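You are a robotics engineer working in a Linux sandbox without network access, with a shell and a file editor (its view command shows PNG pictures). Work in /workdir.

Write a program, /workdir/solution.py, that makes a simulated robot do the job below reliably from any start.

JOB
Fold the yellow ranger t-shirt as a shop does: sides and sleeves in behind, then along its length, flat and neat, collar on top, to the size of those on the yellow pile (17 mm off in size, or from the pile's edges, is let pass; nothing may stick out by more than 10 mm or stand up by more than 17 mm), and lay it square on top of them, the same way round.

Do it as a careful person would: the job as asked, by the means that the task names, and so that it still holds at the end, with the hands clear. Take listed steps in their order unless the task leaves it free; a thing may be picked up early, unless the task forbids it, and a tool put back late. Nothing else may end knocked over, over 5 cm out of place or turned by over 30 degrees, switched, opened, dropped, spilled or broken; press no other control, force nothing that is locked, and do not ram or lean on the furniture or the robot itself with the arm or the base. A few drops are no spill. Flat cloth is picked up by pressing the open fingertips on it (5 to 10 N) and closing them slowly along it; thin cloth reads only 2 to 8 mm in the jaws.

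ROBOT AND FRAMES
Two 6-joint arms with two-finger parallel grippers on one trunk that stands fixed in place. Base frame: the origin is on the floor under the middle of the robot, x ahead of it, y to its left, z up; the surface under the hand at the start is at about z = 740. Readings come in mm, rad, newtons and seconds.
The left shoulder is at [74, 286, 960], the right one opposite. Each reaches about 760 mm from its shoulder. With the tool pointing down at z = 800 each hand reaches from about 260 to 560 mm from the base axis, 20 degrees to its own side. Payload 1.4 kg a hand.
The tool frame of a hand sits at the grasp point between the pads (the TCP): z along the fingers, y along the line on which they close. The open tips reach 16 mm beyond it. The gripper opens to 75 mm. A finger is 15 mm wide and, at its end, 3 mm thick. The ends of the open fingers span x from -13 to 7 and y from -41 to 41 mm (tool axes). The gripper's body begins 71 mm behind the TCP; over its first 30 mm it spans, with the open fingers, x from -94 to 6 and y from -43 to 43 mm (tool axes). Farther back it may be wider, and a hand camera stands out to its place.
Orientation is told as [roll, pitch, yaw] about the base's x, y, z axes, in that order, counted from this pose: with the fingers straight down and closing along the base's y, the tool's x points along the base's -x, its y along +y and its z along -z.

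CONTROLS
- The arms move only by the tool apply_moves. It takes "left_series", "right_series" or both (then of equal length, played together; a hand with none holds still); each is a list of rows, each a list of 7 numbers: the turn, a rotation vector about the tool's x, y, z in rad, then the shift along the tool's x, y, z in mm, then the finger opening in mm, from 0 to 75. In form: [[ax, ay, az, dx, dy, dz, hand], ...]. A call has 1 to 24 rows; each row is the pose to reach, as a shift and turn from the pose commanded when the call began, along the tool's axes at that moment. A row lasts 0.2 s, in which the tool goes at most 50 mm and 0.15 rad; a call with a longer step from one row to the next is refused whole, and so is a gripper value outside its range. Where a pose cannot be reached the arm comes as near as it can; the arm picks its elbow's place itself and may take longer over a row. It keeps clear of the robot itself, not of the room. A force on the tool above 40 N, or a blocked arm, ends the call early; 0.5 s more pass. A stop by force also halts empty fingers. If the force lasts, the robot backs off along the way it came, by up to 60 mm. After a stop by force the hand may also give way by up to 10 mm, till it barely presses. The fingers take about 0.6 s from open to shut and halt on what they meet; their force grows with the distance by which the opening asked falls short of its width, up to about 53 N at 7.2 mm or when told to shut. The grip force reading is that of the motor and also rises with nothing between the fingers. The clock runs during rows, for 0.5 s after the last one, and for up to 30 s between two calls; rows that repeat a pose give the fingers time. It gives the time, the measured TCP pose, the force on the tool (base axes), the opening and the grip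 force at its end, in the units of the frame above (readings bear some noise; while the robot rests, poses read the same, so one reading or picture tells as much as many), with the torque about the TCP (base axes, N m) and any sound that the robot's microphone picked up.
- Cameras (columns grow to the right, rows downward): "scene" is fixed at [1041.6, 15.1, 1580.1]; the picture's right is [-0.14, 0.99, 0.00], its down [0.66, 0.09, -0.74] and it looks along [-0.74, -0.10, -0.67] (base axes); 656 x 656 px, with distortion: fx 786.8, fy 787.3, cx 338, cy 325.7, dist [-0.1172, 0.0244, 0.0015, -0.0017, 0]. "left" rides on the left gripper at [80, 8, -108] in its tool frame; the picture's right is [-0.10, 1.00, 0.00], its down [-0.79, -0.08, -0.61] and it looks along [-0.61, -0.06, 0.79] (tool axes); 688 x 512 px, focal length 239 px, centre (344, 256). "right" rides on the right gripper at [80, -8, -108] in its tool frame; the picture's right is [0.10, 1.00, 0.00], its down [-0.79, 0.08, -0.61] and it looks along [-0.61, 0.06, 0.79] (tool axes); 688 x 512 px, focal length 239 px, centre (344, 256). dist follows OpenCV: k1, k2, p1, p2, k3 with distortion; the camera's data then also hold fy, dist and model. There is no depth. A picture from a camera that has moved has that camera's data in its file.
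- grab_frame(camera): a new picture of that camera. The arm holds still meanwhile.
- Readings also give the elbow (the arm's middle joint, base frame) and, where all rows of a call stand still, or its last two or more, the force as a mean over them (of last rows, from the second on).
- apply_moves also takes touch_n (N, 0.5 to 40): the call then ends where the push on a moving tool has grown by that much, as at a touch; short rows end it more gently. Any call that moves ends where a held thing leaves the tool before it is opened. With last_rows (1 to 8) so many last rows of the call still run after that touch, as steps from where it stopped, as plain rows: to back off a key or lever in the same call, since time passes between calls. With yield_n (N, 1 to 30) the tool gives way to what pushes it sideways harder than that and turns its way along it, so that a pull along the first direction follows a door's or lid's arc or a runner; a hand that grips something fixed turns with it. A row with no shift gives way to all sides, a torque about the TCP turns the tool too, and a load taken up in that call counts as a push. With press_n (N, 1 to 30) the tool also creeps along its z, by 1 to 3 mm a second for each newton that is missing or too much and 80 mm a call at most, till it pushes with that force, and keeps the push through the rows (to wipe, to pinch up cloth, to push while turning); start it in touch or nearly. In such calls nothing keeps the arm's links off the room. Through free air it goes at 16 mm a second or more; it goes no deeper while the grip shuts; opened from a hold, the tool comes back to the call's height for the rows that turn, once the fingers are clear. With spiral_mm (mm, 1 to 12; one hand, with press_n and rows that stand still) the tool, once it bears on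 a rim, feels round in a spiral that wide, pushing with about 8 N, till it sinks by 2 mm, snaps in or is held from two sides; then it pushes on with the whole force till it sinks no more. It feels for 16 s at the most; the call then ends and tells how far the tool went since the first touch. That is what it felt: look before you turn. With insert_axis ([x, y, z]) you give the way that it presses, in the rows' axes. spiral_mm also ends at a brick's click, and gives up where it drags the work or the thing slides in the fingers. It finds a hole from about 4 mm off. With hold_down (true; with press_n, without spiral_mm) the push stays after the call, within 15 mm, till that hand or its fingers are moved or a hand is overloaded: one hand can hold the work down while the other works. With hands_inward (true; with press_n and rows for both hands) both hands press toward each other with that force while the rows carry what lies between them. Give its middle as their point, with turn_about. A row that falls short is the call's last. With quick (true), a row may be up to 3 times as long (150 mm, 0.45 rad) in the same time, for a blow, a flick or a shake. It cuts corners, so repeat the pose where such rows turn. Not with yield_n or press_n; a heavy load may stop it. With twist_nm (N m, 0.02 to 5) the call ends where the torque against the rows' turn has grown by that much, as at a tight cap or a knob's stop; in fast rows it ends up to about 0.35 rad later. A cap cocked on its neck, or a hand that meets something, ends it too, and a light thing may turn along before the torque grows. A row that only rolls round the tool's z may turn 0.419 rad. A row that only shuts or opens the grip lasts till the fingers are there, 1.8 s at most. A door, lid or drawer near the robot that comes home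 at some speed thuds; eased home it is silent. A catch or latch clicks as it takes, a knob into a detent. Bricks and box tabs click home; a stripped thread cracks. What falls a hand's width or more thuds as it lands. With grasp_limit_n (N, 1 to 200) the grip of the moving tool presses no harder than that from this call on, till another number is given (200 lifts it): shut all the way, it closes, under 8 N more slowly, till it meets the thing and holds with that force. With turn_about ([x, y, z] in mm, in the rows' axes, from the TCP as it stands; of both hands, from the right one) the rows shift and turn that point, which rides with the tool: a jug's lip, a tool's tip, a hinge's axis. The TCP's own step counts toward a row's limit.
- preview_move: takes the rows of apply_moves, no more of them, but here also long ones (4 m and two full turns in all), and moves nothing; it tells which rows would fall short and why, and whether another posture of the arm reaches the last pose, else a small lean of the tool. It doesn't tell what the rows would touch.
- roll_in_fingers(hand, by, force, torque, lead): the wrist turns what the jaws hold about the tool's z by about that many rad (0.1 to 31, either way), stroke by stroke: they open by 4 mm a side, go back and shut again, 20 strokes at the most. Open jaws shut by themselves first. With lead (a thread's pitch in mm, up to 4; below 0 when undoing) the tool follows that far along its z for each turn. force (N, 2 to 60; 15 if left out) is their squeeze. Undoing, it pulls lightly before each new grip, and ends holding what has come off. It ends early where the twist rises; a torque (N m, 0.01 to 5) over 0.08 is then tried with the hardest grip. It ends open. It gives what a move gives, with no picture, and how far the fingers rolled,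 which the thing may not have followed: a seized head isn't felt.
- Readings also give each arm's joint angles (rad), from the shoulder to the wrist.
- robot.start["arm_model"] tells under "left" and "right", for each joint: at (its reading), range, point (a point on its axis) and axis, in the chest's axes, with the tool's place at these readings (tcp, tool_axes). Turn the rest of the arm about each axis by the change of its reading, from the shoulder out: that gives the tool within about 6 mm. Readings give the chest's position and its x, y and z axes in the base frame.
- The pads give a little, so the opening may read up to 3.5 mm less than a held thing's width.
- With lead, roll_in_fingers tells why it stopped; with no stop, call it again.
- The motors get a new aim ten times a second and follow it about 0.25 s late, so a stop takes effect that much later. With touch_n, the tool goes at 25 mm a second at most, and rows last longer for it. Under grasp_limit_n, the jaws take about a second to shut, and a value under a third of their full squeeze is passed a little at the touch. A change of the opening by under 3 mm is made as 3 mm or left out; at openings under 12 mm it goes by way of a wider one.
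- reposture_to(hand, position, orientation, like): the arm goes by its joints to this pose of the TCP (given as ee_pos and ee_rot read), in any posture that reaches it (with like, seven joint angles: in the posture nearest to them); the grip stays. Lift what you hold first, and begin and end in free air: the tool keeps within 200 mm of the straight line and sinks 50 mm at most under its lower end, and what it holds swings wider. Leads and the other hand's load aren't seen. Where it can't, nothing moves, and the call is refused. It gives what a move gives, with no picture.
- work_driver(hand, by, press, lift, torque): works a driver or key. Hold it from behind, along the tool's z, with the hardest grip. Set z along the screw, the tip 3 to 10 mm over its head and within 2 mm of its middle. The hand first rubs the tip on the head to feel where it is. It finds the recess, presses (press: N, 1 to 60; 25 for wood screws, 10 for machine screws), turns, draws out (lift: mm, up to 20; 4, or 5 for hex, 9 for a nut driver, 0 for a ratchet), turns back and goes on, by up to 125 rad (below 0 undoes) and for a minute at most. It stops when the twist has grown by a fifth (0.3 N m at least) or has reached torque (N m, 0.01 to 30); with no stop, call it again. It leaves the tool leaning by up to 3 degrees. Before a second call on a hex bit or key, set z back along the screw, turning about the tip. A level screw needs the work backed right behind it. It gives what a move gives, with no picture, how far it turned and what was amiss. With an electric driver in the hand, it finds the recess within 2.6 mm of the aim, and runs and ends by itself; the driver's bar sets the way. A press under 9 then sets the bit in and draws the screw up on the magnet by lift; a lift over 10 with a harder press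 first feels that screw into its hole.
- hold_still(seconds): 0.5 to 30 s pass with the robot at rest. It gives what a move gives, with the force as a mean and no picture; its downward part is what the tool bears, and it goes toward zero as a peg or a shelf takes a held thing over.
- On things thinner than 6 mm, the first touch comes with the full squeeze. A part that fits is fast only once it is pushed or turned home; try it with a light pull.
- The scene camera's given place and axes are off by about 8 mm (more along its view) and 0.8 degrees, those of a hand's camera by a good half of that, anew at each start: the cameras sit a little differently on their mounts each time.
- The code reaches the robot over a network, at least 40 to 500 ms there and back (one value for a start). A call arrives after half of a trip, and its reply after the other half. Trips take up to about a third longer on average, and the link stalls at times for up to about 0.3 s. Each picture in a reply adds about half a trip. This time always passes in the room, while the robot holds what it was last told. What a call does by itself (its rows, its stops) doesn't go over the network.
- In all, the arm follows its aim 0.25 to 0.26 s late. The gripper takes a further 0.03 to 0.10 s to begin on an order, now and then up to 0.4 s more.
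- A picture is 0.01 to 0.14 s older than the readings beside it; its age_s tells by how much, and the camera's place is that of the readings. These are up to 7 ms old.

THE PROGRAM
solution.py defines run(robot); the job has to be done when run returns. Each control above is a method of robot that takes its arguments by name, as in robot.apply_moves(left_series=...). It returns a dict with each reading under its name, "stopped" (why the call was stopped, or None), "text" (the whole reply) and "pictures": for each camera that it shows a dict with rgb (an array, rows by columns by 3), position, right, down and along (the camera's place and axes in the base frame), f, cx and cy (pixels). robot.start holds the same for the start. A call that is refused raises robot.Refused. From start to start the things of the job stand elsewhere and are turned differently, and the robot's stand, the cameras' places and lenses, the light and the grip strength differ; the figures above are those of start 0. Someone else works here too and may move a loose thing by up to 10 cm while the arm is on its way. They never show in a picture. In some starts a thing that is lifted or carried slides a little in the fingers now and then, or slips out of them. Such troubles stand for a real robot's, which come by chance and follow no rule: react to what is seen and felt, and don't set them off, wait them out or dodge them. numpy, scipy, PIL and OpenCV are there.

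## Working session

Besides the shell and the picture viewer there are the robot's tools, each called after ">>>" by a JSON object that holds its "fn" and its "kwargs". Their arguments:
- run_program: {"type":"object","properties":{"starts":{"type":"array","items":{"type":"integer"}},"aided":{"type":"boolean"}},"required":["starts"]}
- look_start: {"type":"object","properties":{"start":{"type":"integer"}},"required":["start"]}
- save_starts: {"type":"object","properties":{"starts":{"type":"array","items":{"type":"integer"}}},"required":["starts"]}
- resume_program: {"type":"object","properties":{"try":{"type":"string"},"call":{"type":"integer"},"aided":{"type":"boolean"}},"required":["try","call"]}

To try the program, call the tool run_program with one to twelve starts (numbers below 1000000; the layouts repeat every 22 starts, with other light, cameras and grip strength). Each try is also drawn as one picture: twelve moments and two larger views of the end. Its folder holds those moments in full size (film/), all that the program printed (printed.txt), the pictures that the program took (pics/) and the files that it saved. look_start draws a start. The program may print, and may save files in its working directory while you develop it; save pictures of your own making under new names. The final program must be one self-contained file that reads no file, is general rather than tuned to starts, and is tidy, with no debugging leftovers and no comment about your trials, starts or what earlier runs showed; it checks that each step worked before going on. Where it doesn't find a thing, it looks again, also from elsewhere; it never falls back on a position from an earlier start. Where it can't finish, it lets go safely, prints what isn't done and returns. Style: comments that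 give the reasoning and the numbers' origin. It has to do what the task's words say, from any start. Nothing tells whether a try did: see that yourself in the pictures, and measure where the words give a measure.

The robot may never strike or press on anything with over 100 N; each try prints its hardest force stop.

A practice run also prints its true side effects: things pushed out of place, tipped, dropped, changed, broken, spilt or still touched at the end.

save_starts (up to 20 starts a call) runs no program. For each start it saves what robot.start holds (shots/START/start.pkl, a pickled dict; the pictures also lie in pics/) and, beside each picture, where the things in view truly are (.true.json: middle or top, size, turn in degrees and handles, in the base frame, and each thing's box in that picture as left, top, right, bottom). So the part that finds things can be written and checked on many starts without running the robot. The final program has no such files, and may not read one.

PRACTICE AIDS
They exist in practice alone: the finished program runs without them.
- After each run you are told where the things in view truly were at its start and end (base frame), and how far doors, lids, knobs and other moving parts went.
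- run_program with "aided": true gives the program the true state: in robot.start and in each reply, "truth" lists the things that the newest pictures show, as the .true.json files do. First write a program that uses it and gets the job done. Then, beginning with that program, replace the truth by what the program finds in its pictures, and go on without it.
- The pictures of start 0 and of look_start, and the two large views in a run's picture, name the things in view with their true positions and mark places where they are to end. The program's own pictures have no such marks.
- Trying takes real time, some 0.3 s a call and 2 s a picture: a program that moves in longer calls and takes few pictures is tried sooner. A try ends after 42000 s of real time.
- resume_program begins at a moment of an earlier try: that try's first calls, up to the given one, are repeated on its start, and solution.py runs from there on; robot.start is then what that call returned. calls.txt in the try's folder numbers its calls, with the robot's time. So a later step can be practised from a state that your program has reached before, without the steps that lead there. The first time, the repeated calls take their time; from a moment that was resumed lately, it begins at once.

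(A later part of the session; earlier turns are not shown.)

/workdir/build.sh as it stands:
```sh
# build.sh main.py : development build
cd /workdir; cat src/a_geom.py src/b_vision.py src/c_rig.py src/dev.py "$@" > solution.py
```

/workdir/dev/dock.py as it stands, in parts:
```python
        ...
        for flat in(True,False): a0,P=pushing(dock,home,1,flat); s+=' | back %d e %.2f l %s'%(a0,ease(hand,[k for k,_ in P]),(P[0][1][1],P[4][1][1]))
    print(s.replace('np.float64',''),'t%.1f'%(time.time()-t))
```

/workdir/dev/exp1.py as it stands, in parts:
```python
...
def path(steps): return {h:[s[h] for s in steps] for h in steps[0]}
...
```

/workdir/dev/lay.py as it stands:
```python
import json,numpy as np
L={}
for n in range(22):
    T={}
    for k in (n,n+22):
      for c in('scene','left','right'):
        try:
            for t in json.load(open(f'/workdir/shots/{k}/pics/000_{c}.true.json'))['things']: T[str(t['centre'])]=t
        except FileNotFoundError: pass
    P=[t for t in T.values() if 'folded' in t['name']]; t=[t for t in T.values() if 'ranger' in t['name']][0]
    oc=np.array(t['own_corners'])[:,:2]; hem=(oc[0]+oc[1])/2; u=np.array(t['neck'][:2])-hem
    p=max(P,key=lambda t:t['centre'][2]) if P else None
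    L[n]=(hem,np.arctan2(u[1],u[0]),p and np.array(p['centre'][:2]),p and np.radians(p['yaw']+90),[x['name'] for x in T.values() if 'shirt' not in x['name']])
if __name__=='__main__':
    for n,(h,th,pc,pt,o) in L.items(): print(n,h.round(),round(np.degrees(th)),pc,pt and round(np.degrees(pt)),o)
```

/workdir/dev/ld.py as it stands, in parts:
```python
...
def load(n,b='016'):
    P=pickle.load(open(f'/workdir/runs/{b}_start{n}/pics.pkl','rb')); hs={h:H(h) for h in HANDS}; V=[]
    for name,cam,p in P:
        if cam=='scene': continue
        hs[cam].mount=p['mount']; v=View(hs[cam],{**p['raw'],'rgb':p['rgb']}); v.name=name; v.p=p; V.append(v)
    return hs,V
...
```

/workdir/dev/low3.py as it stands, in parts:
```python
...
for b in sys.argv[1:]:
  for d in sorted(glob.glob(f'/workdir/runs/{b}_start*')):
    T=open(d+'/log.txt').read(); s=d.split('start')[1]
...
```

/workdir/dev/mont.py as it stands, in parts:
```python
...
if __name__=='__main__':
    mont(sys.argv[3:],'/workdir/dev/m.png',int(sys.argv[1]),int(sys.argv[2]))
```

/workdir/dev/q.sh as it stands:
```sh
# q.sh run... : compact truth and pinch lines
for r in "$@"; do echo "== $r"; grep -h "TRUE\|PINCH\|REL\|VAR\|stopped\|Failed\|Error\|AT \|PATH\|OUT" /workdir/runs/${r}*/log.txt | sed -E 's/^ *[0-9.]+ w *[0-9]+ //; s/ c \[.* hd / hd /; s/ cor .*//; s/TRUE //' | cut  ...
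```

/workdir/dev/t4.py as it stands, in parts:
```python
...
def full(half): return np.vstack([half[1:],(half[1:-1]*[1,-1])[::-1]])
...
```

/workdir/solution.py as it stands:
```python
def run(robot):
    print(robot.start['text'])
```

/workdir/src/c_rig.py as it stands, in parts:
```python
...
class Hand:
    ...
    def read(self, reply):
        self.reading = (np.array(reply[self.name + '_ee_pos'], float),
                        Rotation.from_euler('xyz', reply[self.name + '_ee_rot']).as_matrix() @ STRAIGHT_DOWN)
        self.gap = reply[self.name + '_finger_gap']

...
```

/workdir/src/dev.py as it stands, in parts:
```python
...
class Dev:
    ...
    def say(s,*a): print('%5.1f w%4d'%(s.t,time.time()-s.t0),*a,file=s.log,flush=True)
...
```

>>> {"fn": "resume_program", "kwargs": {"try": "048_start6289", "call": 90}}

```text
start 6289: the program ran to its end; ended at 120 s after 0 calls; force stops 0; side effects: ranger tee is still touched; picture: runs/052_start6289/film.png
truly, at the start (base frame, mm): yellow ranger t-shirt middle [541.0, -52.0, 742.0], its own corners (two of the hem, then the upper outer ends) [[324.0, 134.0, 742.0], [296.0, -198.0, 742.0], [634.0, -313.0, 743.0], [676.0, 190.0, 743.0]], the middle of its top edge [743.0, -69.0, 742.0], 100% lying open; folded yellow t-shirt middle [500.0, -491.0, 792.0], turned -122.0 degrees; folded yellow t-shirt middle [505.0, -494.0, 771.0], turned -121.0 degrees; folded yellow t-shirt middle [503.0, -487.0, 750.0], turned -123.0 degrees
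truly, at the end (base frame, mm): yellow ranger t-shirt middle [440.0, 43.0, 755.0], its own corners (two of the hem, then the upper outer ends) [[508.0, 34.0, 749.0], [517.0, 8.0, 749.0], [496.0, 86.0, 756.0], [446.0, 33.0, 747.0]], the middle of its top edge [515.0, 43.0, 772.0], 24% lying open; folded yellow t-shirt middle [503.0, -487.0, 750.0], turned -123.0 degrees; folded yellow t-shirt middle [500.0, -491.0, 792.0], turned -122.0 degrees; folded yellow t-shirt middle [505.0, -494.0, 771.0], turned -121.0 degrees
t: 119.5
left_ee_pos: [565.0, 120.6, 800.2]
left_ee_rot: [0.027, -0.623, -1.717]
left_wrist_force: [-13.2, 0.8, 1.7]
left_torque: [0.05, -0.02, 0.09]
left_finger_gap: 3.0
left_gripper_force: 15.1
left_joint angles: [0.229, 1.192, 0.0, 0.71, 1.148, 0.953, -1.452]
left_elbow: [318.0, 240.1, 1058.1]
right_ee_pos: [524.9, -53.9, 784.1]
right_ee_rot: [0.124, -0.581, 1.582]
right_wrist_force: [4.9, 3.5, 0.1]
right_torque: [-0.06, 0.01, 0.03]
right_finger_gap: 3.6
right_gripper_force: 16.8
right_joint angles: [0.377, 1.197, 0.0, 0.757, 1.089, 0.984, -1.213]
right_elbow: [306.9, -201.9, 1056.1]
left joints allow a turn about the tool's z of: [0.524, -0.349]
right joints allow a turn about the tool's z of: [0.349, -0.698]
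chest position: [0.1, -0.0, 960.0]
chest axes: [[1.0, 0.0, 0.0], [0.0, 1.0, 0.0], [0.0, 0.0, 1.0]]
```

View /workdir/runs/049_start6289/film.png

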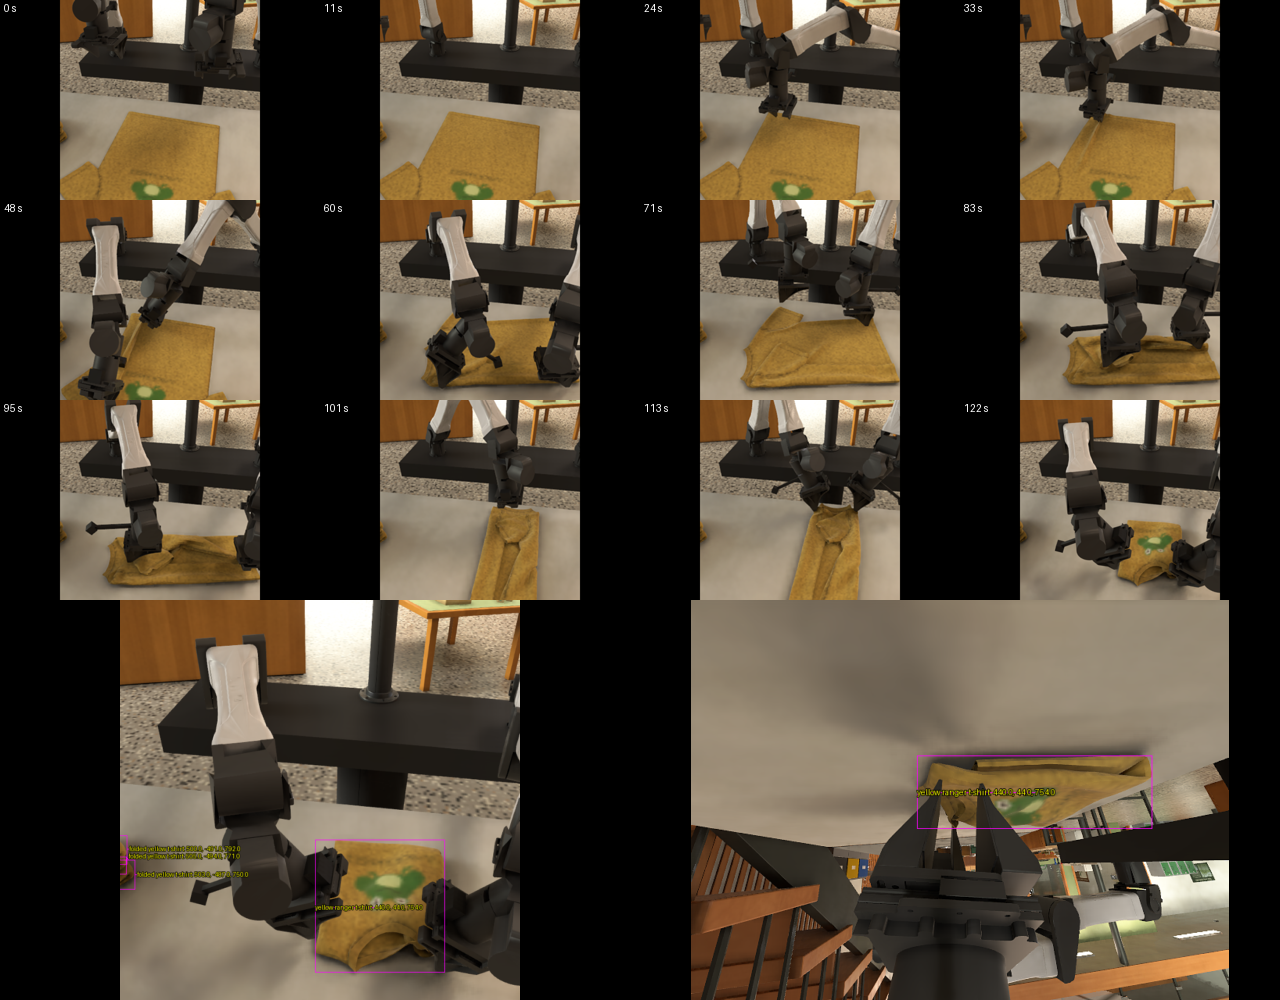

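```bash
cd /workdir && cp src/final_048.py solution.py; for b in 043 044 046; do for d in runs/${b}_start*; do grep -A1 "PATH slack" $d/log.txt | grep -v "^--" | paste - - | sed -E 's/ +/ /g; s/\|.*//' | sed "s/^/${d##*/} /"; done; done | awk '{$2="";$3="";print}' | cut -c1-170 | head -60
```

```text
043_start5465   PATH slack l -0.04 3 [276. 123. 746.] [-91. 26. -33.] 129.6 w2495 fold_in_half/pinch
043_start5561   957 PATH slack l -0.09 s [625. 98. 780.] [-4. 24. -2.] 63.7 w1016 pinch_up/pinch
044_start5615   PATH slack r -0.13 4 [ 192. -289. 1036.] [ 75. 27. -13.] 209.8 w4437 pat_flat/placed
044_start5615   PATH slack r -0.13 4 [ 192. -289. 1036.] [ 75. 27. -13.] 229.2 w4711 pat_flat/placed
044_start5657   855 PATH slack l -0.05 4 [ 171. 217. 1108.] [-80. 33. -25.] 58.9 w1020 turn_over/lay_face_down
044_start5657   PATH slack l -0.05 4 [ 171. 217. 1108.] [-80. 33. -25.] 59.8 w1046 turn_over/lay_face_down
044_start5657   PATH slack l -0.05 4 [ 171. 217. 1108.] [-80. 33. -25.] 101.6 w1933 lay_again/lay_face_down
046_start5813   PATH slack r -0.13 4 [ 193. -290. 1036.] [ 74. 29. -13.] 226.8 w2234 pat_flat/placed
046_start5813   PATH slack r -0.13 4 [ 193. -290. 1036.] [ 74. 29. -13.] 247.1 w2377 pat_flat/placed
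046_start5887   313 PATH slack l -0.08 s [639. 145. 781.] [11. 24. 5.] 52.5 w 329 pinch_up/pinch
```

```bash
cd /workdir && ls runs/048_start6072/pics | grep png | tr '\n' ' '; cat dev/e.py | head -40; cat runs/048_start6072/pics/$(ls runs/048_start6072/pics | grep json | tail -1)
```

```text
000_left.png 000_right.png 000_scene.png 003_left.png 007_right.png 009_right.png 011_right.png 013_right.png 017_left.png 019_left.png 021_left.png 024_left.png 027_right.png 030_right.png 032_right.png 034_right.png 038_left.png 040_left.png 042_left.png 044_left.png 048_right.png 050_right.png 052_right.png 055_right.png 058_left.png 060_left.png 063_left.png 066_right.png 069_right.png 095_right.png 098_right.png 105_left.png 120_right.png 132_right.png 136_left.png 137_right.png 145_left.png 146_right.png 154_left.png 159_right.png 161_right.png 169_right.png 171_right.png 183_left.png 208_right.png 216_right.png import sys,glob,re; sys.path.insert(0,'/workdir/dev')
from fr import *
# e.py cols res name batch[:start] ... : last view of that name in the frame of the pile's true final pose
cols,res,name=int(sys.argv[1]),float(sys.argv[2]),sys.argv[3]; ims=[]; R=[]
for a in sys.argv[4:]: R+=[a.split(':')] if ':' in a else [(a,d.split('start')[1]) for d in sorted(glob.glob(f'/workdir/runs/{a}_start*'))]
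for b,s in R:
    P=pics(b,s); T=open(f'/workdir/runs/{b}_start{s}/log.txt').read()
    for nm in name.split(','):
        try: p=get(P,nm)
        except IndexError: continue
        if nm=='H': x,y,t=map(float,re.findall(r'packet \((-?\d+),(-?\d+) (\S+)\)',T)[-1]); th=np.radians(t); o=np.array([x,y])+110*np.array([np.cos(th),np.sin(th)]); z=755
        else: x,y,t=map(float,re.findall(r"TRUE "+nm+r" .*pile \('\[(-?\d+),(-?\d+),\d+\]', (\S+)\)",T)[-1]); o,th,z=(x,y),np.radians(t),816
        im=inframe(p,o,th,z,(-145,145),(-125,125),res,1000)
        cv2.rectangle(im,(int((125-94.5)/res),int((145-114.5)/res)),(int((125+94.5)/res),int((145+114.5)/res)),(255,0,0),1)
        cv2.putText(im,f'{b} {s} {nm}',(3,12),0,0.45,(0,0,255),1); ims.append(im)
save(ims,cols)
{"position": [245.5, -495.6, 1168.2], "right": [-0.09, 0.9434, -0.3193], "down": [0.7066, 0.2864, 0.6472], "along": [0.7019, -0.1674, -0.6924], "f": 239.0, "cx": 344.0, "cy": 256.0, "age_s": 0.042}
```

```bash
cd /workdir && cat > dev/last.py <<'EOF'
import sys,glob,json,numpy as np,cv2
# last.py cols BATCH : the program's own picture of the pile after the pats, and the last film frame
cols=int(sys.argv[1]); ims=[]
for d in sorted(sum([glob.glob(f'/workdir/runs/{b}_start*') for b in sys.argv[2:]],[])):
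    fs=sorted(glob.glob(d+'/pics/*_right.png')); f=fs[-1]; im=cv2.imread(f)
    g=im.astype(float)+2; m=((g[...,0]<0.62*g[...,1])&(g[...,1]>0.66*g[...,2])).astype(np.uint8); m=cv2.morphologyEx(m,cv2.MORPH_OPEN,np.ones((5,5)))
    n,l,st,c=cv2.connectedComponentsWithStats(m); i=1+np.argmax(st[1:,4]); x,y=c[i]
    M=np.array([[1.6,0,160-1.6*x],[0,1.6,160-1.6*y]]); o=cv2.warpAffine(im,M,(320,320),flags=cv2.INTER_CUBIC)
    cv2.putText(o,d.split('/')[-1],(3,12),0,0.45,(0,0,255),1); ims.append(o)
while len(ims)%cols: ims.append(ims[0]*0)
cv2.imwrite('/workdir/dev/m.png',np.vstack([np.hstack(ims[i:i+cols]) for i in range(0,len(ims),cols)]))
EOF
python3 dev/last.py 4 048
```

```text
(no output)
```

View /workdir/dev/m.png

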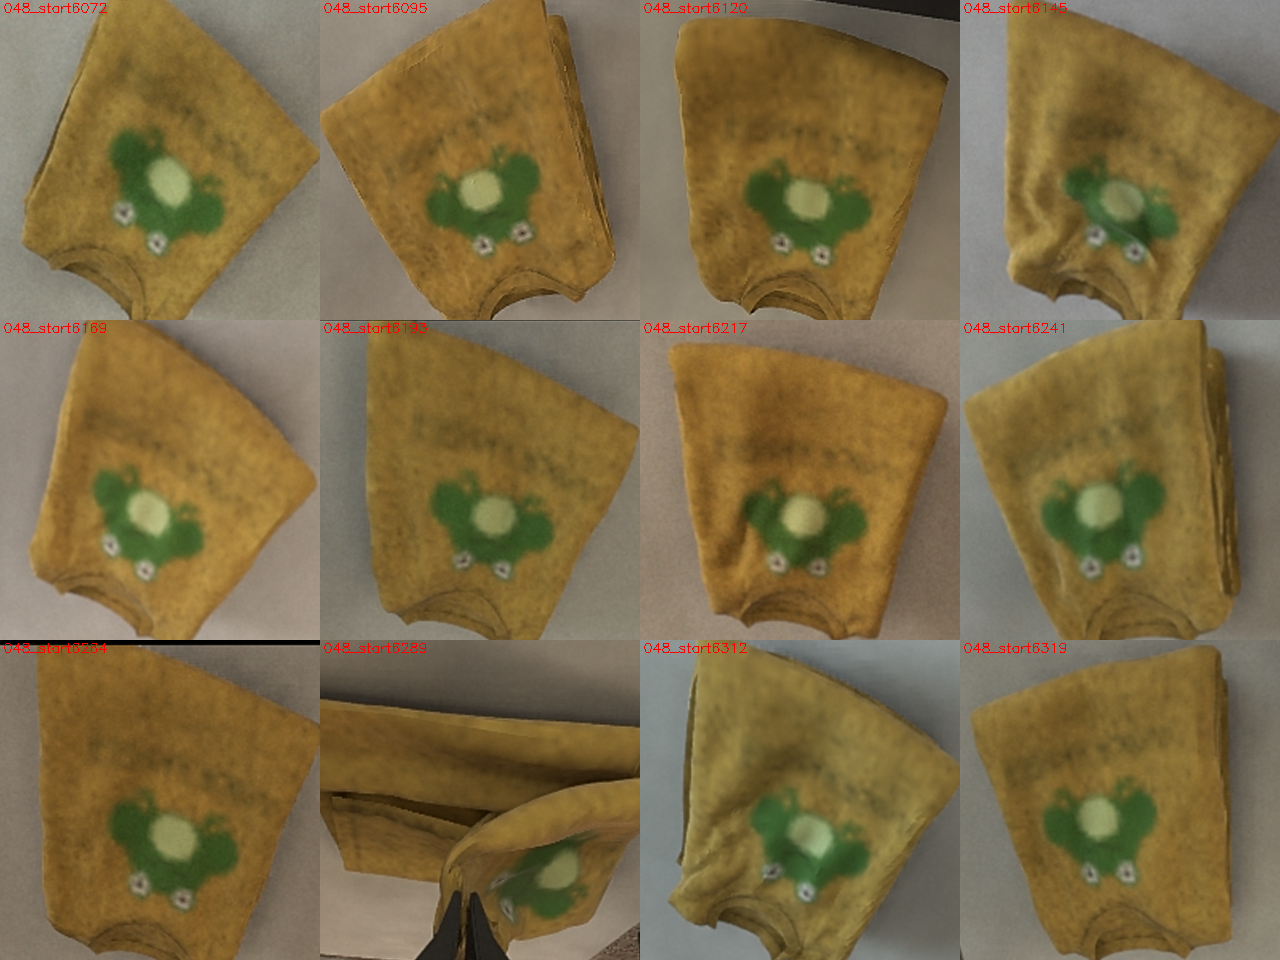

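```bash
cd /workdir && cat > dev/seq.py <<'EOF'
import sys,glob,json,numpy as np,cv2
# seq.py cols scale run:idx,idx ... : raw pictures of a run by their order
cols=int(sys.argv[1]); sc=float(sys.argv[2]); ims=[]
for a in sys.argv[3:]:
    b,s,idx=a.split(':'); d=f'/workdir/runs/{b}_start{s}'; fs=sorted(glob.glob(d+'/pics/*.png'))
    for i in idx.split(','):
        f=fs[int(i)]; o=cv2.resize(cv2.imread(f)[:400,60:628],None,fx=sc,fy=sc,interpolation=cv2.INTER_AREA if sc<1 else cv2.INTER_CUBIC)
        cv2.putText(o,s+' '+f.split('/')[-1][:-4],(3,12),0,0.45,(0,0,255),1); ims.append(o)
while len(ims)%cols: ims.append(ims[0]*0)
cv2.imwrite('/workdir/dev/m.png',np.vstack([np.hstack(ims[i:i+cols]) for i in range(0,len(ims),cols)]))
EOF
for s in 6145 6312; do ls runs/048_start$s/pics | grep png | cat -n | awk '{printf "%d:%s ",$1-1,$2}'; echo; done; python3 dev/seq.py 3 0.75 048:6145:13,16,17,18,19,20,21,22,23
```

```text
0:000_left.png 1:000_right.png 2:000_scene.png 3:003_left.png 4:007_right.png 5:009_right.png 6:012_right.png 7:014_right.png 8:018_left.png 9:020_left.png 10:022_left.png 11:026_right.png 12:028_right.png 13:055_right.png 14:059_right.png 15:066_left.png 16:081_right.png 17:095_right.png 18:098_left.png 19:099_right.png 20:108_left.png 21:109_right.png 22:117_left.png 23:122_right.png 24:124_right.png 25:132_right.png 26:134_right.png 27:146_left.png 28:173_right.png 29:180_right.png 
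0:000_left.png 1:000_right.png 2:000_scene.png 3:003_left.png 4:007_right.png 5:009_right.png 6:011_right.png 7:014_right.png 8:017_left.png 9:019_left.png 10:022_left.png 11:024_left.png 12:028_right.png 13:030_right.png 14:032_right.png 15:034_right.png 16:038_left.png 17:040_left.png 18:043_left.png 19:046_right.png 20:049_right.png 21:075_right.png 22:078_right.png 23:085_left.png 24:100_right.png 25:113_right.png 26:116_left.png 27:117_right.png 28:127_left.png 29:135_left.png 30:136_right.png 31:144_left.png 32:148_right.png 33:150_right.png 34:159_right.png 35:161_right.png 36:172_left.png 37:198_right.png 38:206_right.png 
```

View /workdir/dev/m.png

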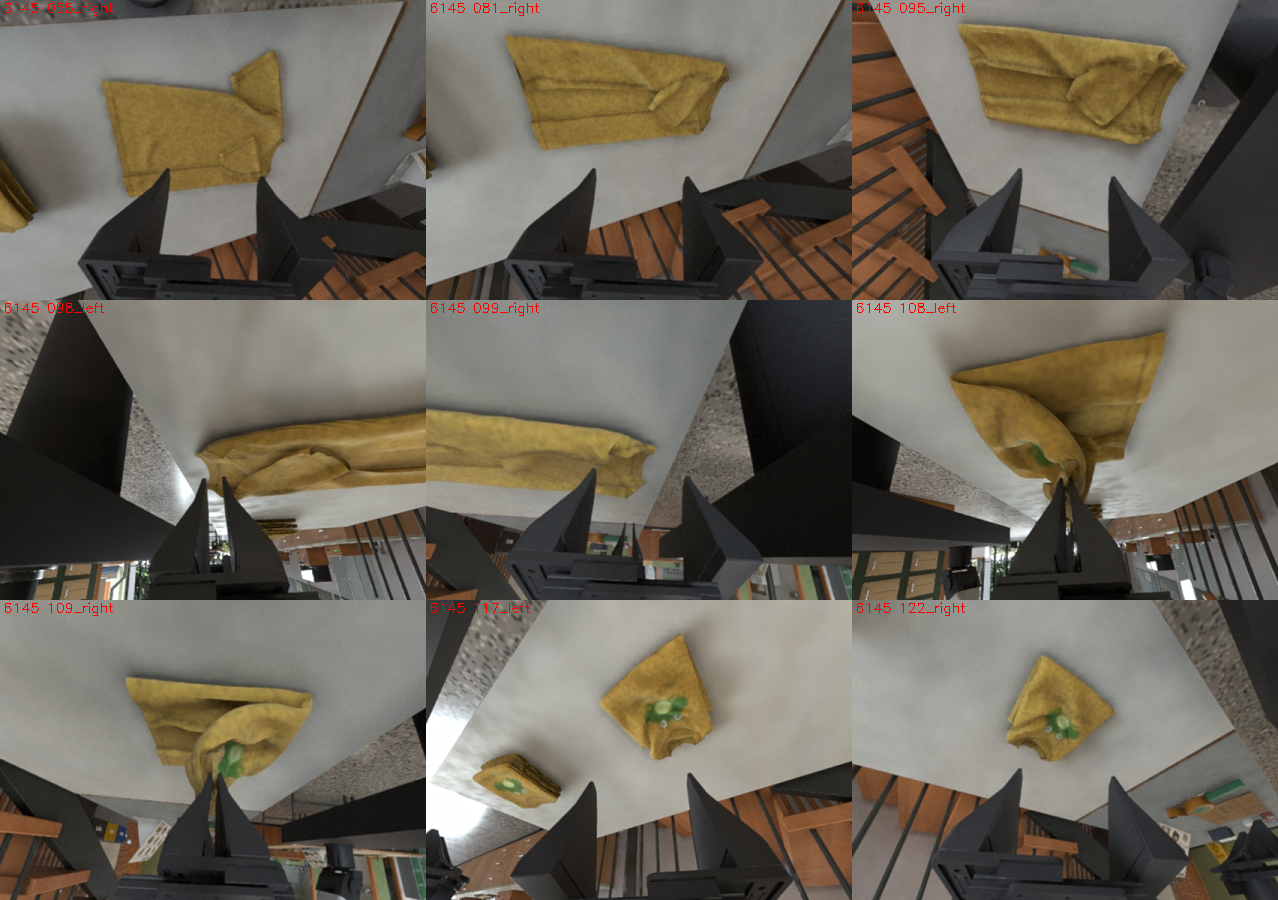

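```bash
cd /workdir && cat > dev/stage.py <<'EOF'
import sys,glob,json,numpy as np,cv2
sys.path.insert(0,'/workdir/dev')
# stage.py cols B:start:idx,idx : pictures of a final-form run laid onto the table (nominal camera), centred on the nearest cloth
cols=int(sys.argv[1]); res=float(sys.argv[2]); ims=[]
for a in sys.argv[3:]:
    b,s,idx=a.split(':'); d=f'/workdir/runs/{b}_start{s}'; fs=sorted(glob.glob(d+'/pics/*.png'))
    for i in idx.split(','):
        f=fs[int(i)]; im=cv2.imread(f); c=json.load(open(f[:-3]+'json')); A=np.array([c['right'],c['down'],c['along']]).T; p=np.array(c['position'])
        def grid(o,n,res,th=0):
            v,u=np.mgrid[-n[0]//2:n[0]//2,-n[1]//2:n[1]//2]*res; e=np.array([np.cos(th),np.sin(th)]); w=np.array([-e[1],e[0]])
            xy=o-v[...,None]*e-u[...,None]*w; q=(np.dstack([xy,np.full(u.shape,748.)])-p)@A; px=(q[...,:2]/np.maximum(q[...,2:],1)*c['f']+[c['cx'],c['cy']]).astype(np.float32)
            return xy,cv2.remap(im,px[...,0],px[...,1],cv2.INTER_CUBIC)
        xy,o=grid(np.array([470,70.]),(150,170),4); g=o.astype(float)+2; m=((g[...,0]<0.62*g[...,1])&(g[...,1]>0.66*g[...,2])).astype(np.uint8)
        n,l,st,_=cv2.connectedComponentsWithStats(m); P=xy[l==1+np.argmax(st[1:,4])]; G=xy[(l==1+np.argmax(st[1:,4]))]
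        (cx,cy),(w,h),an=cv2.minAreaRect(P.astype(np.float32)); th=np.radians(an+(0 if w>h else 90))
        if max(w,h)<300: th=(th+np.pi/4)%(np.pi/2)-np.pi/4
        elif abs(np.cos(th))>0.7: th=(th+np.pi/2)%np.pi+np.pi/2
        else: th=th%np.pi
        o=grid(np.array([cx,cy]),(int(480/res)//2*2,int(400/res)//2*2),res,th)[1]
        cv2.putText(o,s+' '+f.split('/')[-1][:-4],(3,12),0,0.45,(0,0,255),1); ims.append(o)
while len(ims)%cols: ims.append(ims[0]*0)
cv2.imwrite('/workdir/dev/m.png',np.vstack([np.hstack(ims[i:i+cols]) for i in range(0,len(ims),cols)]))
EOF
ls runs/048_start6264/pics | grep png | cat -n | awk '{printf "%d:%s ",$1-1,$2}'; python3 dev/stage.py 4 1.3 048:6145:13,16,17,23 048:6312:21,24,25,32 048:6264:13,16,17,23
```

```text
0:000_left.png 1:000_right.png 2:000_scene.png 3:003_left.png 4:007_right.png 5:009_right.png 6:011_right.png 7:013_right.png 8:017_left.png 9:019_left.png 10:021_left.png 11:025_right.png 12:027_right.png 13:054_right.png 14:057_right.png 15:064_left.png 16:079_right.png 17:093_right.png 18:096_left.png 19:097_right.png 20:106_left.png 21:107_right.png 22:115_left.png 23:119_right.png 24:122_right.png 25:130_right.png 26:132_right.png 27:143_left.png 28:170_right.png 29:178_right.png 
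```

View /workdir/dev/m.png

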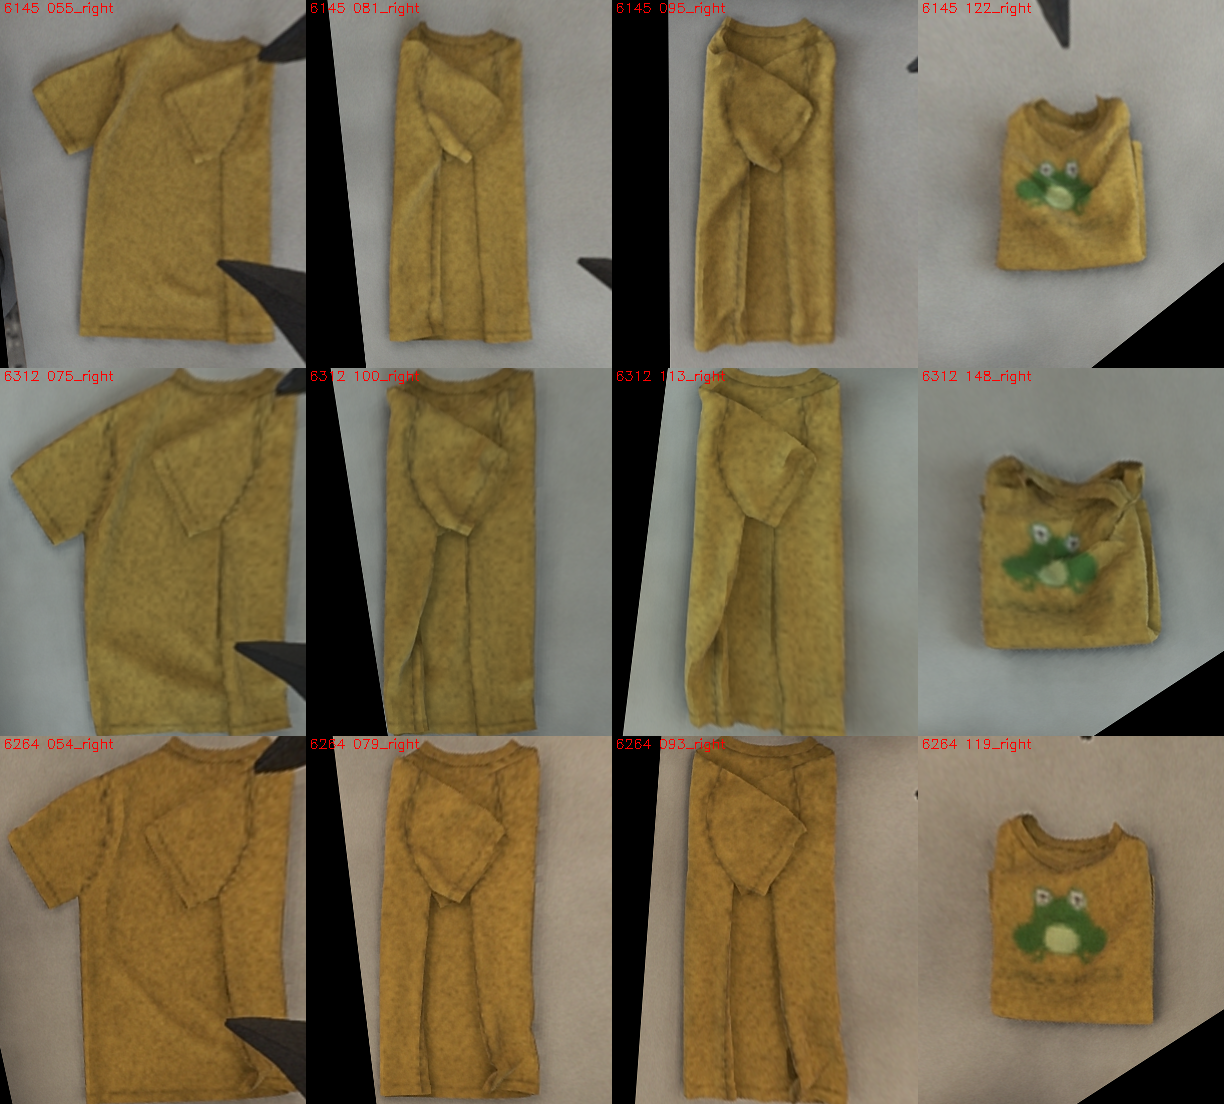

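```bash
cd /workdir && cat > dev/held.py <<'EOF'
import sys,glob,json,numpy as np,cv2
# held.py cols BATCH : both hands' pictures in the middle of the half fold (the pair of consecutive pictures after the hover pair)
cols=int(sys.argv[1]); ims=[]
for d in sorted(sum([glob.glob(f'/workdir/runs/{b.split(":")[0]}_start{b.split(":")[1] if ":" in b else "*"}') for b in sys.argv[2:]],[])):
    fs=sorted(glob.glob(d+'/pics/*.png'))[3:]; n=[int(f.split('/')[-1][:3]) for f in fs]
    pairs=[i for i in range(len(fs)-1) if n[i+1]==n[i]+1 and 'left' in fs[i] and 'right' in fs[i+1]]
    i=pairs[-1]
    for f in fs[i:i+2]:
        o=cv2.resize(cv2.imread(f)[50:330,170:520],None,fx=0.9,fy=0.9); cv2.putText(o,d[-4:]+' '+f.split('/')[-1][:-4],(3,12),0,0.45,(0,0,255),1); ims.append(o)
while len(ims)%cols: ims.append(ims[0]*0)
cv2.imwrite('/workdir/dev/m.png',np.vstack([np.hstack(ims[i:i+cols]) for i in range(0,len(ims),cols)]))
EOF
python3 dev/held.py 4 048:6145 048:6312 048:6264 048:6217 048:6193 048:6241 048:6072 048:6120
```

```text
(no output)
```

View /workdir/dev/m.png

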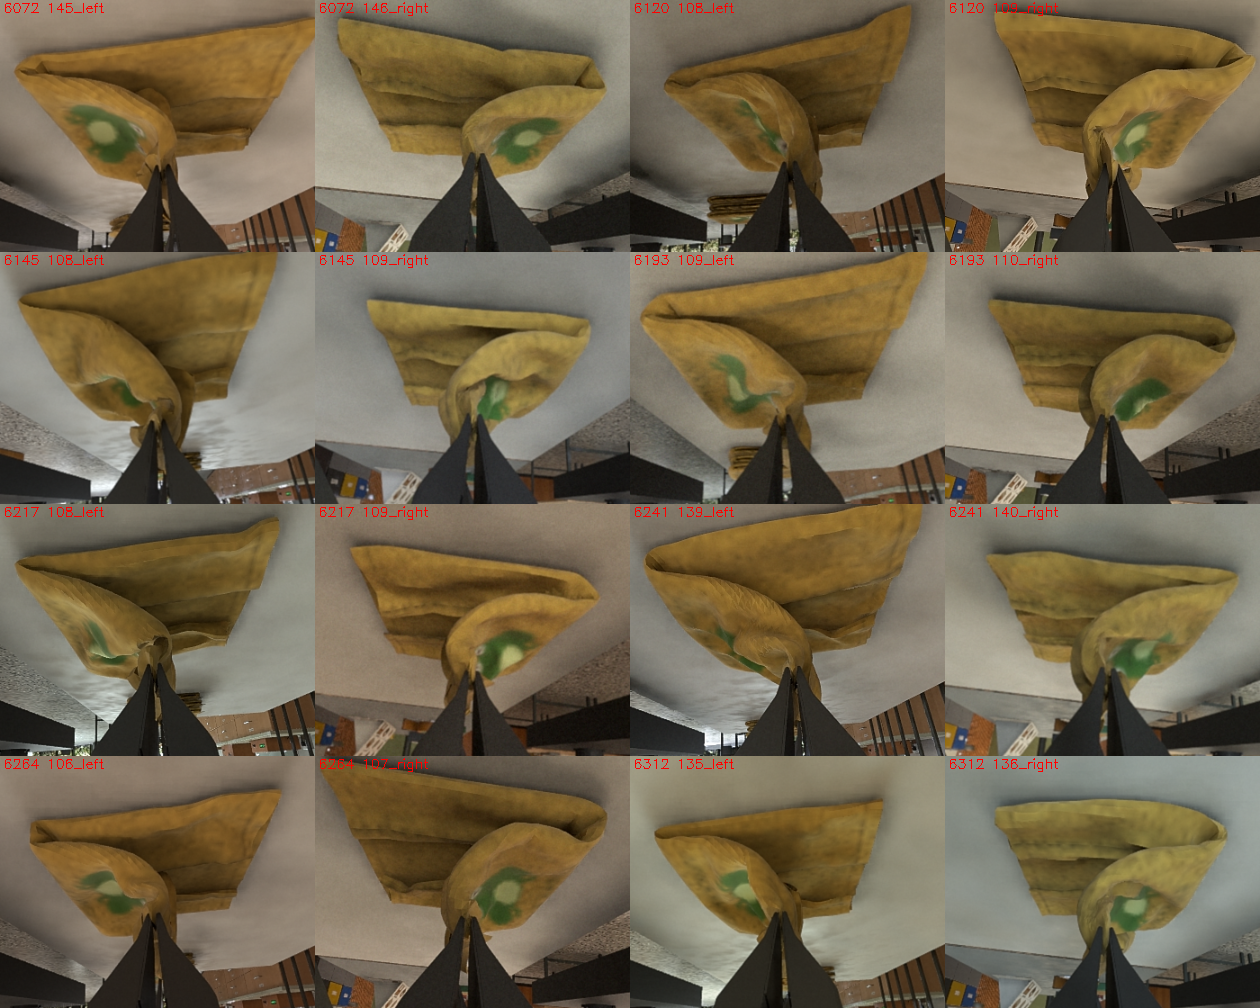

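>>> {"fn": "save_starts", "kwargs": {"starts": [6072,6095,6120,6145,6169,6193,6217,6241,6264,6289,6312,6319]}}

```text
shots/6072: start.pkl, pics/000_scene.true.json, pics/000_right.true.json, pics/000_left.true.json
shots/6095: start.pkl, pics/000_scene.true.json, pics/000_right.true.json, pics/000_left.true.json
shots/6120: start.pkl, pics/000_scene.true.json, pics/000_right.true.json, pics/000_left.true.json
shots/6145: start.pkl, pics/000_scene.true.json, pics/000_right.true.json, pics/000_left.true.json
shots/6169: start.pkl, pics/000_scene.true.json, pics/000_right.true.json, pics/000_left.true.json
shots/6193: start.pkl, pics/000_scene.true.json, pics/000_right.true.json, pics/000_left.true.json
shots/6217: start.pkl, pics/000_scene.true.json, pics/000_right.true.json, pics/000_left.true.json
shots/6241: start.pkl, pics/000_scene.true.json, pics/000_right.true.json, pics/000_left.true.json
shots/6264: start.pkl, pics/000_scene.true.json, pics/000_right.true.json, pics/000_left.true.json
shots/6289: start.pkl, pics/000_scene.true.json, pics/000_right.true.json, pics/000_left.true.json
shots/6312: start.pkl, pics/000_scene.true.json, pics/000_right.true.json, pics/000_left.true.json
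shots/6319: start.pkl, pics/000_scene.true.json, pics/000_right.true.json, pics/000_left.true.json
```

```bash
cd /workdir && cat > dev/replay.py <<'EOF'
import sys,glob,json,os,pickle,numpy as np,cv2
sys.path.insert(0,'/workdir/dev')
import fake
# replay.py BATCH start... : run the dev build on the pictures that a final-form try saved (ideal arm); logs go to /tmp/rep_startN
class Rep(fake.Fake):
    def __init__(s,M,b,n):
        L=fake.L; fake.L={n:None}; super().__init__(M,n); fake.L=L
        d=f'/workdir/runs/{b}_start{n}'; s.fs=sorted(glob.glob(d+'/pics/*.png'))[3:]; s.calls=[l.split() for l in open(d+'/calls.txt') if l[0].isdigit()]; s.n=0; s.grabs=[int(c[0]) for c in s.calls if c[-1]=='grab_frame']; s.k=0
    def out(s):
        s.n+=1; r=super().out(); r['t']=float(s.calls[min(s.n,len(s.calls))-1][1]); return r
    def grab_frame(s,camera):
        if camera=='scene': return {'pictures':{'scene':s.start['pictures']['scene']}}
        while s.k<len(s.fs) and camera not in s.fs[s.k].split('/')[-1]: s.M['D'].say('SKIPPED',s.fs[s.k]); s.k+=1
        if s.k>=len(s.fs): raise SystemExit
        f=s.fs[s.k]; s.n=s.grabs[s.k]; s.k+=1; c=json.load(open(f[:-3]+'json')); s.M['D'].say('PIC',f.split('/')[-1],'call',s.n)
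        return {'pictures':{camera:dict(c,rgb=cv2.imread(f)[...,::-1].copy())}}
b=sys.argv[1]
for n in sys.argv[2:]:
    d=f'/tmp/rep_start{n}'; os.makedirs(d,exist_ok=True); os.chdir(d); M={}; exec(open('/workdir/solution.py').read(),M)
    M['D'].placed=lambda *a:0; f=Rep(M,b,int(n)); sv=M['D'].save
    M['D'].save=lambda job,step:(sv(job,step),M['D'].say('CALL',f.n))
    try: M['run'](f)
    except SystemExit: pass
EOF
cp src/d_job.py /tmp/d_job_now.py; bash build.sh src/d_job.py; sed -i 's/^D=Dev()$/D=Dev()/' solution.py; echo ok
```

```text
ok
```

```bash
cd /workdir && (timeout 560 python3 dev/replay.py 048 6072 6095 6120 6145 6169 6193 > /tmp/r1.txt 2>&1 & timeout 560 python3 dev/replay.py 048 6217 6241 6264 6289 6312 6319 > /tmp/r2.txt 2>&1; wait); tail -3 /tmp/r1.txt /tmp/r2.txt; for s in 6072 6095 6120 6145 6169 6193 6217 6241 6264 6289 6312 6319; do echo -n "$s: "; awk '/STATE fold_in_half/{f=1} /STATE lay_on/{f=0} / side /{print $3,$4,$5} /after S/{print "OUT",$NF} f&&/ strip | edge |drawn| packet |SKIPPED|CALL/' /tmp/rep_start$s/log.txt | sed -E 's/^ *[0-9.]+ w *[0-9]+ //; s/np.float64//g; s/([0-9]+\.[0-9])[0-9]+/\1/g' | tr '\n' ';' | cut -c1-420; echo; done
```

```text
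6072: 11 side 1;OUT 10;CALL 108;strip (676,72 186.8) 423 x 171 [(94, -88), (85, -85), (86, -85)];edge left 412.8 62.0;edge right 412.8 62.0;drawn [4.3, 1.0] 127.3 [(102.4), (85.7)];CALL 127;packet (361,54 3.5) 213 x 184 [(92, -93), (92, -94), (93, -89)];

6095: 4 side 1;OUT 14;CALL 72;strip (692,41 182.3) 437 x 181 [(95, -98), (93, -92), (85, -88)];edge left 419.6 72.1;edge right 415.2 67.5;drawn [-28.3, -22.3] 155.3 [(110.4), (90.1)];CALL 91;packet (361,33 4.1) 229 x 199 [(99, -99), (99, -101), (93, -93)];

6120: 4 side 1;OUT 9;CALL 72;strip (686,67 186.4) 432 x 181 [(93, -99), (92, -91), (86, -88)];edge left 429.5 72.3;edge right 413.7 68.1;drawn [-31.4, -25.7] 158.6 [(105.3), (97.4)];CALL 91;packet (357,20 10.8) 226 x 195 [(97, -98), (100, -99), (93, -87)];

6145: 4 side 1;OUT 16;CALL 72;strip (688,20 178.6) 437 x 181 [(96, -97), (92, -91), (86, -87)];edge left 413.5 68.6;edge right 414.1 68.3;drawn [-24.6, -21.2] 152.9 [(118.7), (76.0)];CALL 91;packet (367,40 0.5) 226 x 198 [(99, -100), (99, -99), (93, -88)];

6169: 3 side -1;OUT 14;CALL 73;strip (673,43 -180.5) 432 x 182 [(93, -88), (91, -93), (88, -89)];edge left 425.7 72.6;edge right 420.0 71.9;drawn [-22.1, -19.9] 151.0 [(88.8), (95.5)];CALL 92;packet (342,41 -0.7) 219 x 189 [(93, -94), (96, -96), (94, -94)];

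6193: 2 side 1;OUT 10;CALL 72;strip (683,67 185.4) 433 x 182 [(91, -96), (95, -92), (88, -88)];edge left 417.4 69.7;edge right 418.1 64.5;drawn [-13.3, -17.6] 145.4 [(114.3), (70.5)];CALL 91;packet (355,59 3.4) 216 x 195 [(96, -98), (98, -98), (98, -95)];

6217: 6 side 1;OUT 8;CALL 72;strip (685,65 185.5) 433 x 179 [(90, -95), (91, -88), (88, -90)];edge left 417.8 71.3;edge right 433.0 72.4;drawn [-20.1, -22.1] 151.1 [(100.1), (83.8)];CALL 91;packet (364,40 4.5) 220 x 186 [(93, -93), (93, -93), (91, -91)];

6241: 3 side 1;OUT 24;OUT 8;CALL 99;strip (689,67 186.2) 432 x 176 [(91, -96), (89, -88), (86, -87)];edge left 427.7 71.1;edge right 421.6 69.9;drawn [-35.3, -21.1] 158.2 [(112.4), (65.4)];CALL 118;packet (360,47 8.2) 218 x 186 [(95, -93), (93, -98), (89, -88)];

6264: 3 side 1;OUT 8;CALL 72;strip (680,44 182.5) 431 x 182 [(91, -102), (92, -90), (88, -91)];edge left 423.2 75.4;edge right 429.9 71.7;drawn [-12.9, -18.6] 145.8 [(90.8), (102.5)];CALL 91;packet (352,24 3.1) 219 x 193 [(96, -96), (96, -97), (97, -97)];

6289: 4 side -1;OUT 6;CALL 73;strip (675,27 -183.0) 431 x 174 [(84, -85), (87, -87), (90, -89)];edge left 435.5 72.7;edge right 415.7 73.6;drawn [-23.1, -16.1] 149.6 [(88.1), (85.3)];CALL 92;

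6312: 7 side 1;OUT 11;CALL 90;strip (691,45 183.7) 436 x 177 [(93, -93), (89, -89), (84, -86)];edge left 433.5 69.7;edge right 413.1 67.6;SKIPPED /workdir/runs/048_start6312/pics/135_left.png;drawn [None, -20.1] 150.1 [(88.3), (90.7)];CALL 117;packet (360,17 4.9) 203 x 197 [(99, -101), (99, -97), (96, -95)];

6319: 3 side -1;OUT 9;CALL 72;strip (677,35 -181.6) 433 x 187 [(96, -94), (93, -93), (93, -91)];edge left 423.3 75.4;edge right 426.1 77.0;drawn [-18.2, -18.2] 148.2 [(89.1), (106.7)];CALL 91;packet (342,34 -1.3) 218 x 199 [(100, -99), (100, -100), (100, -100)];
tail: option used in invalid context -- 3
```

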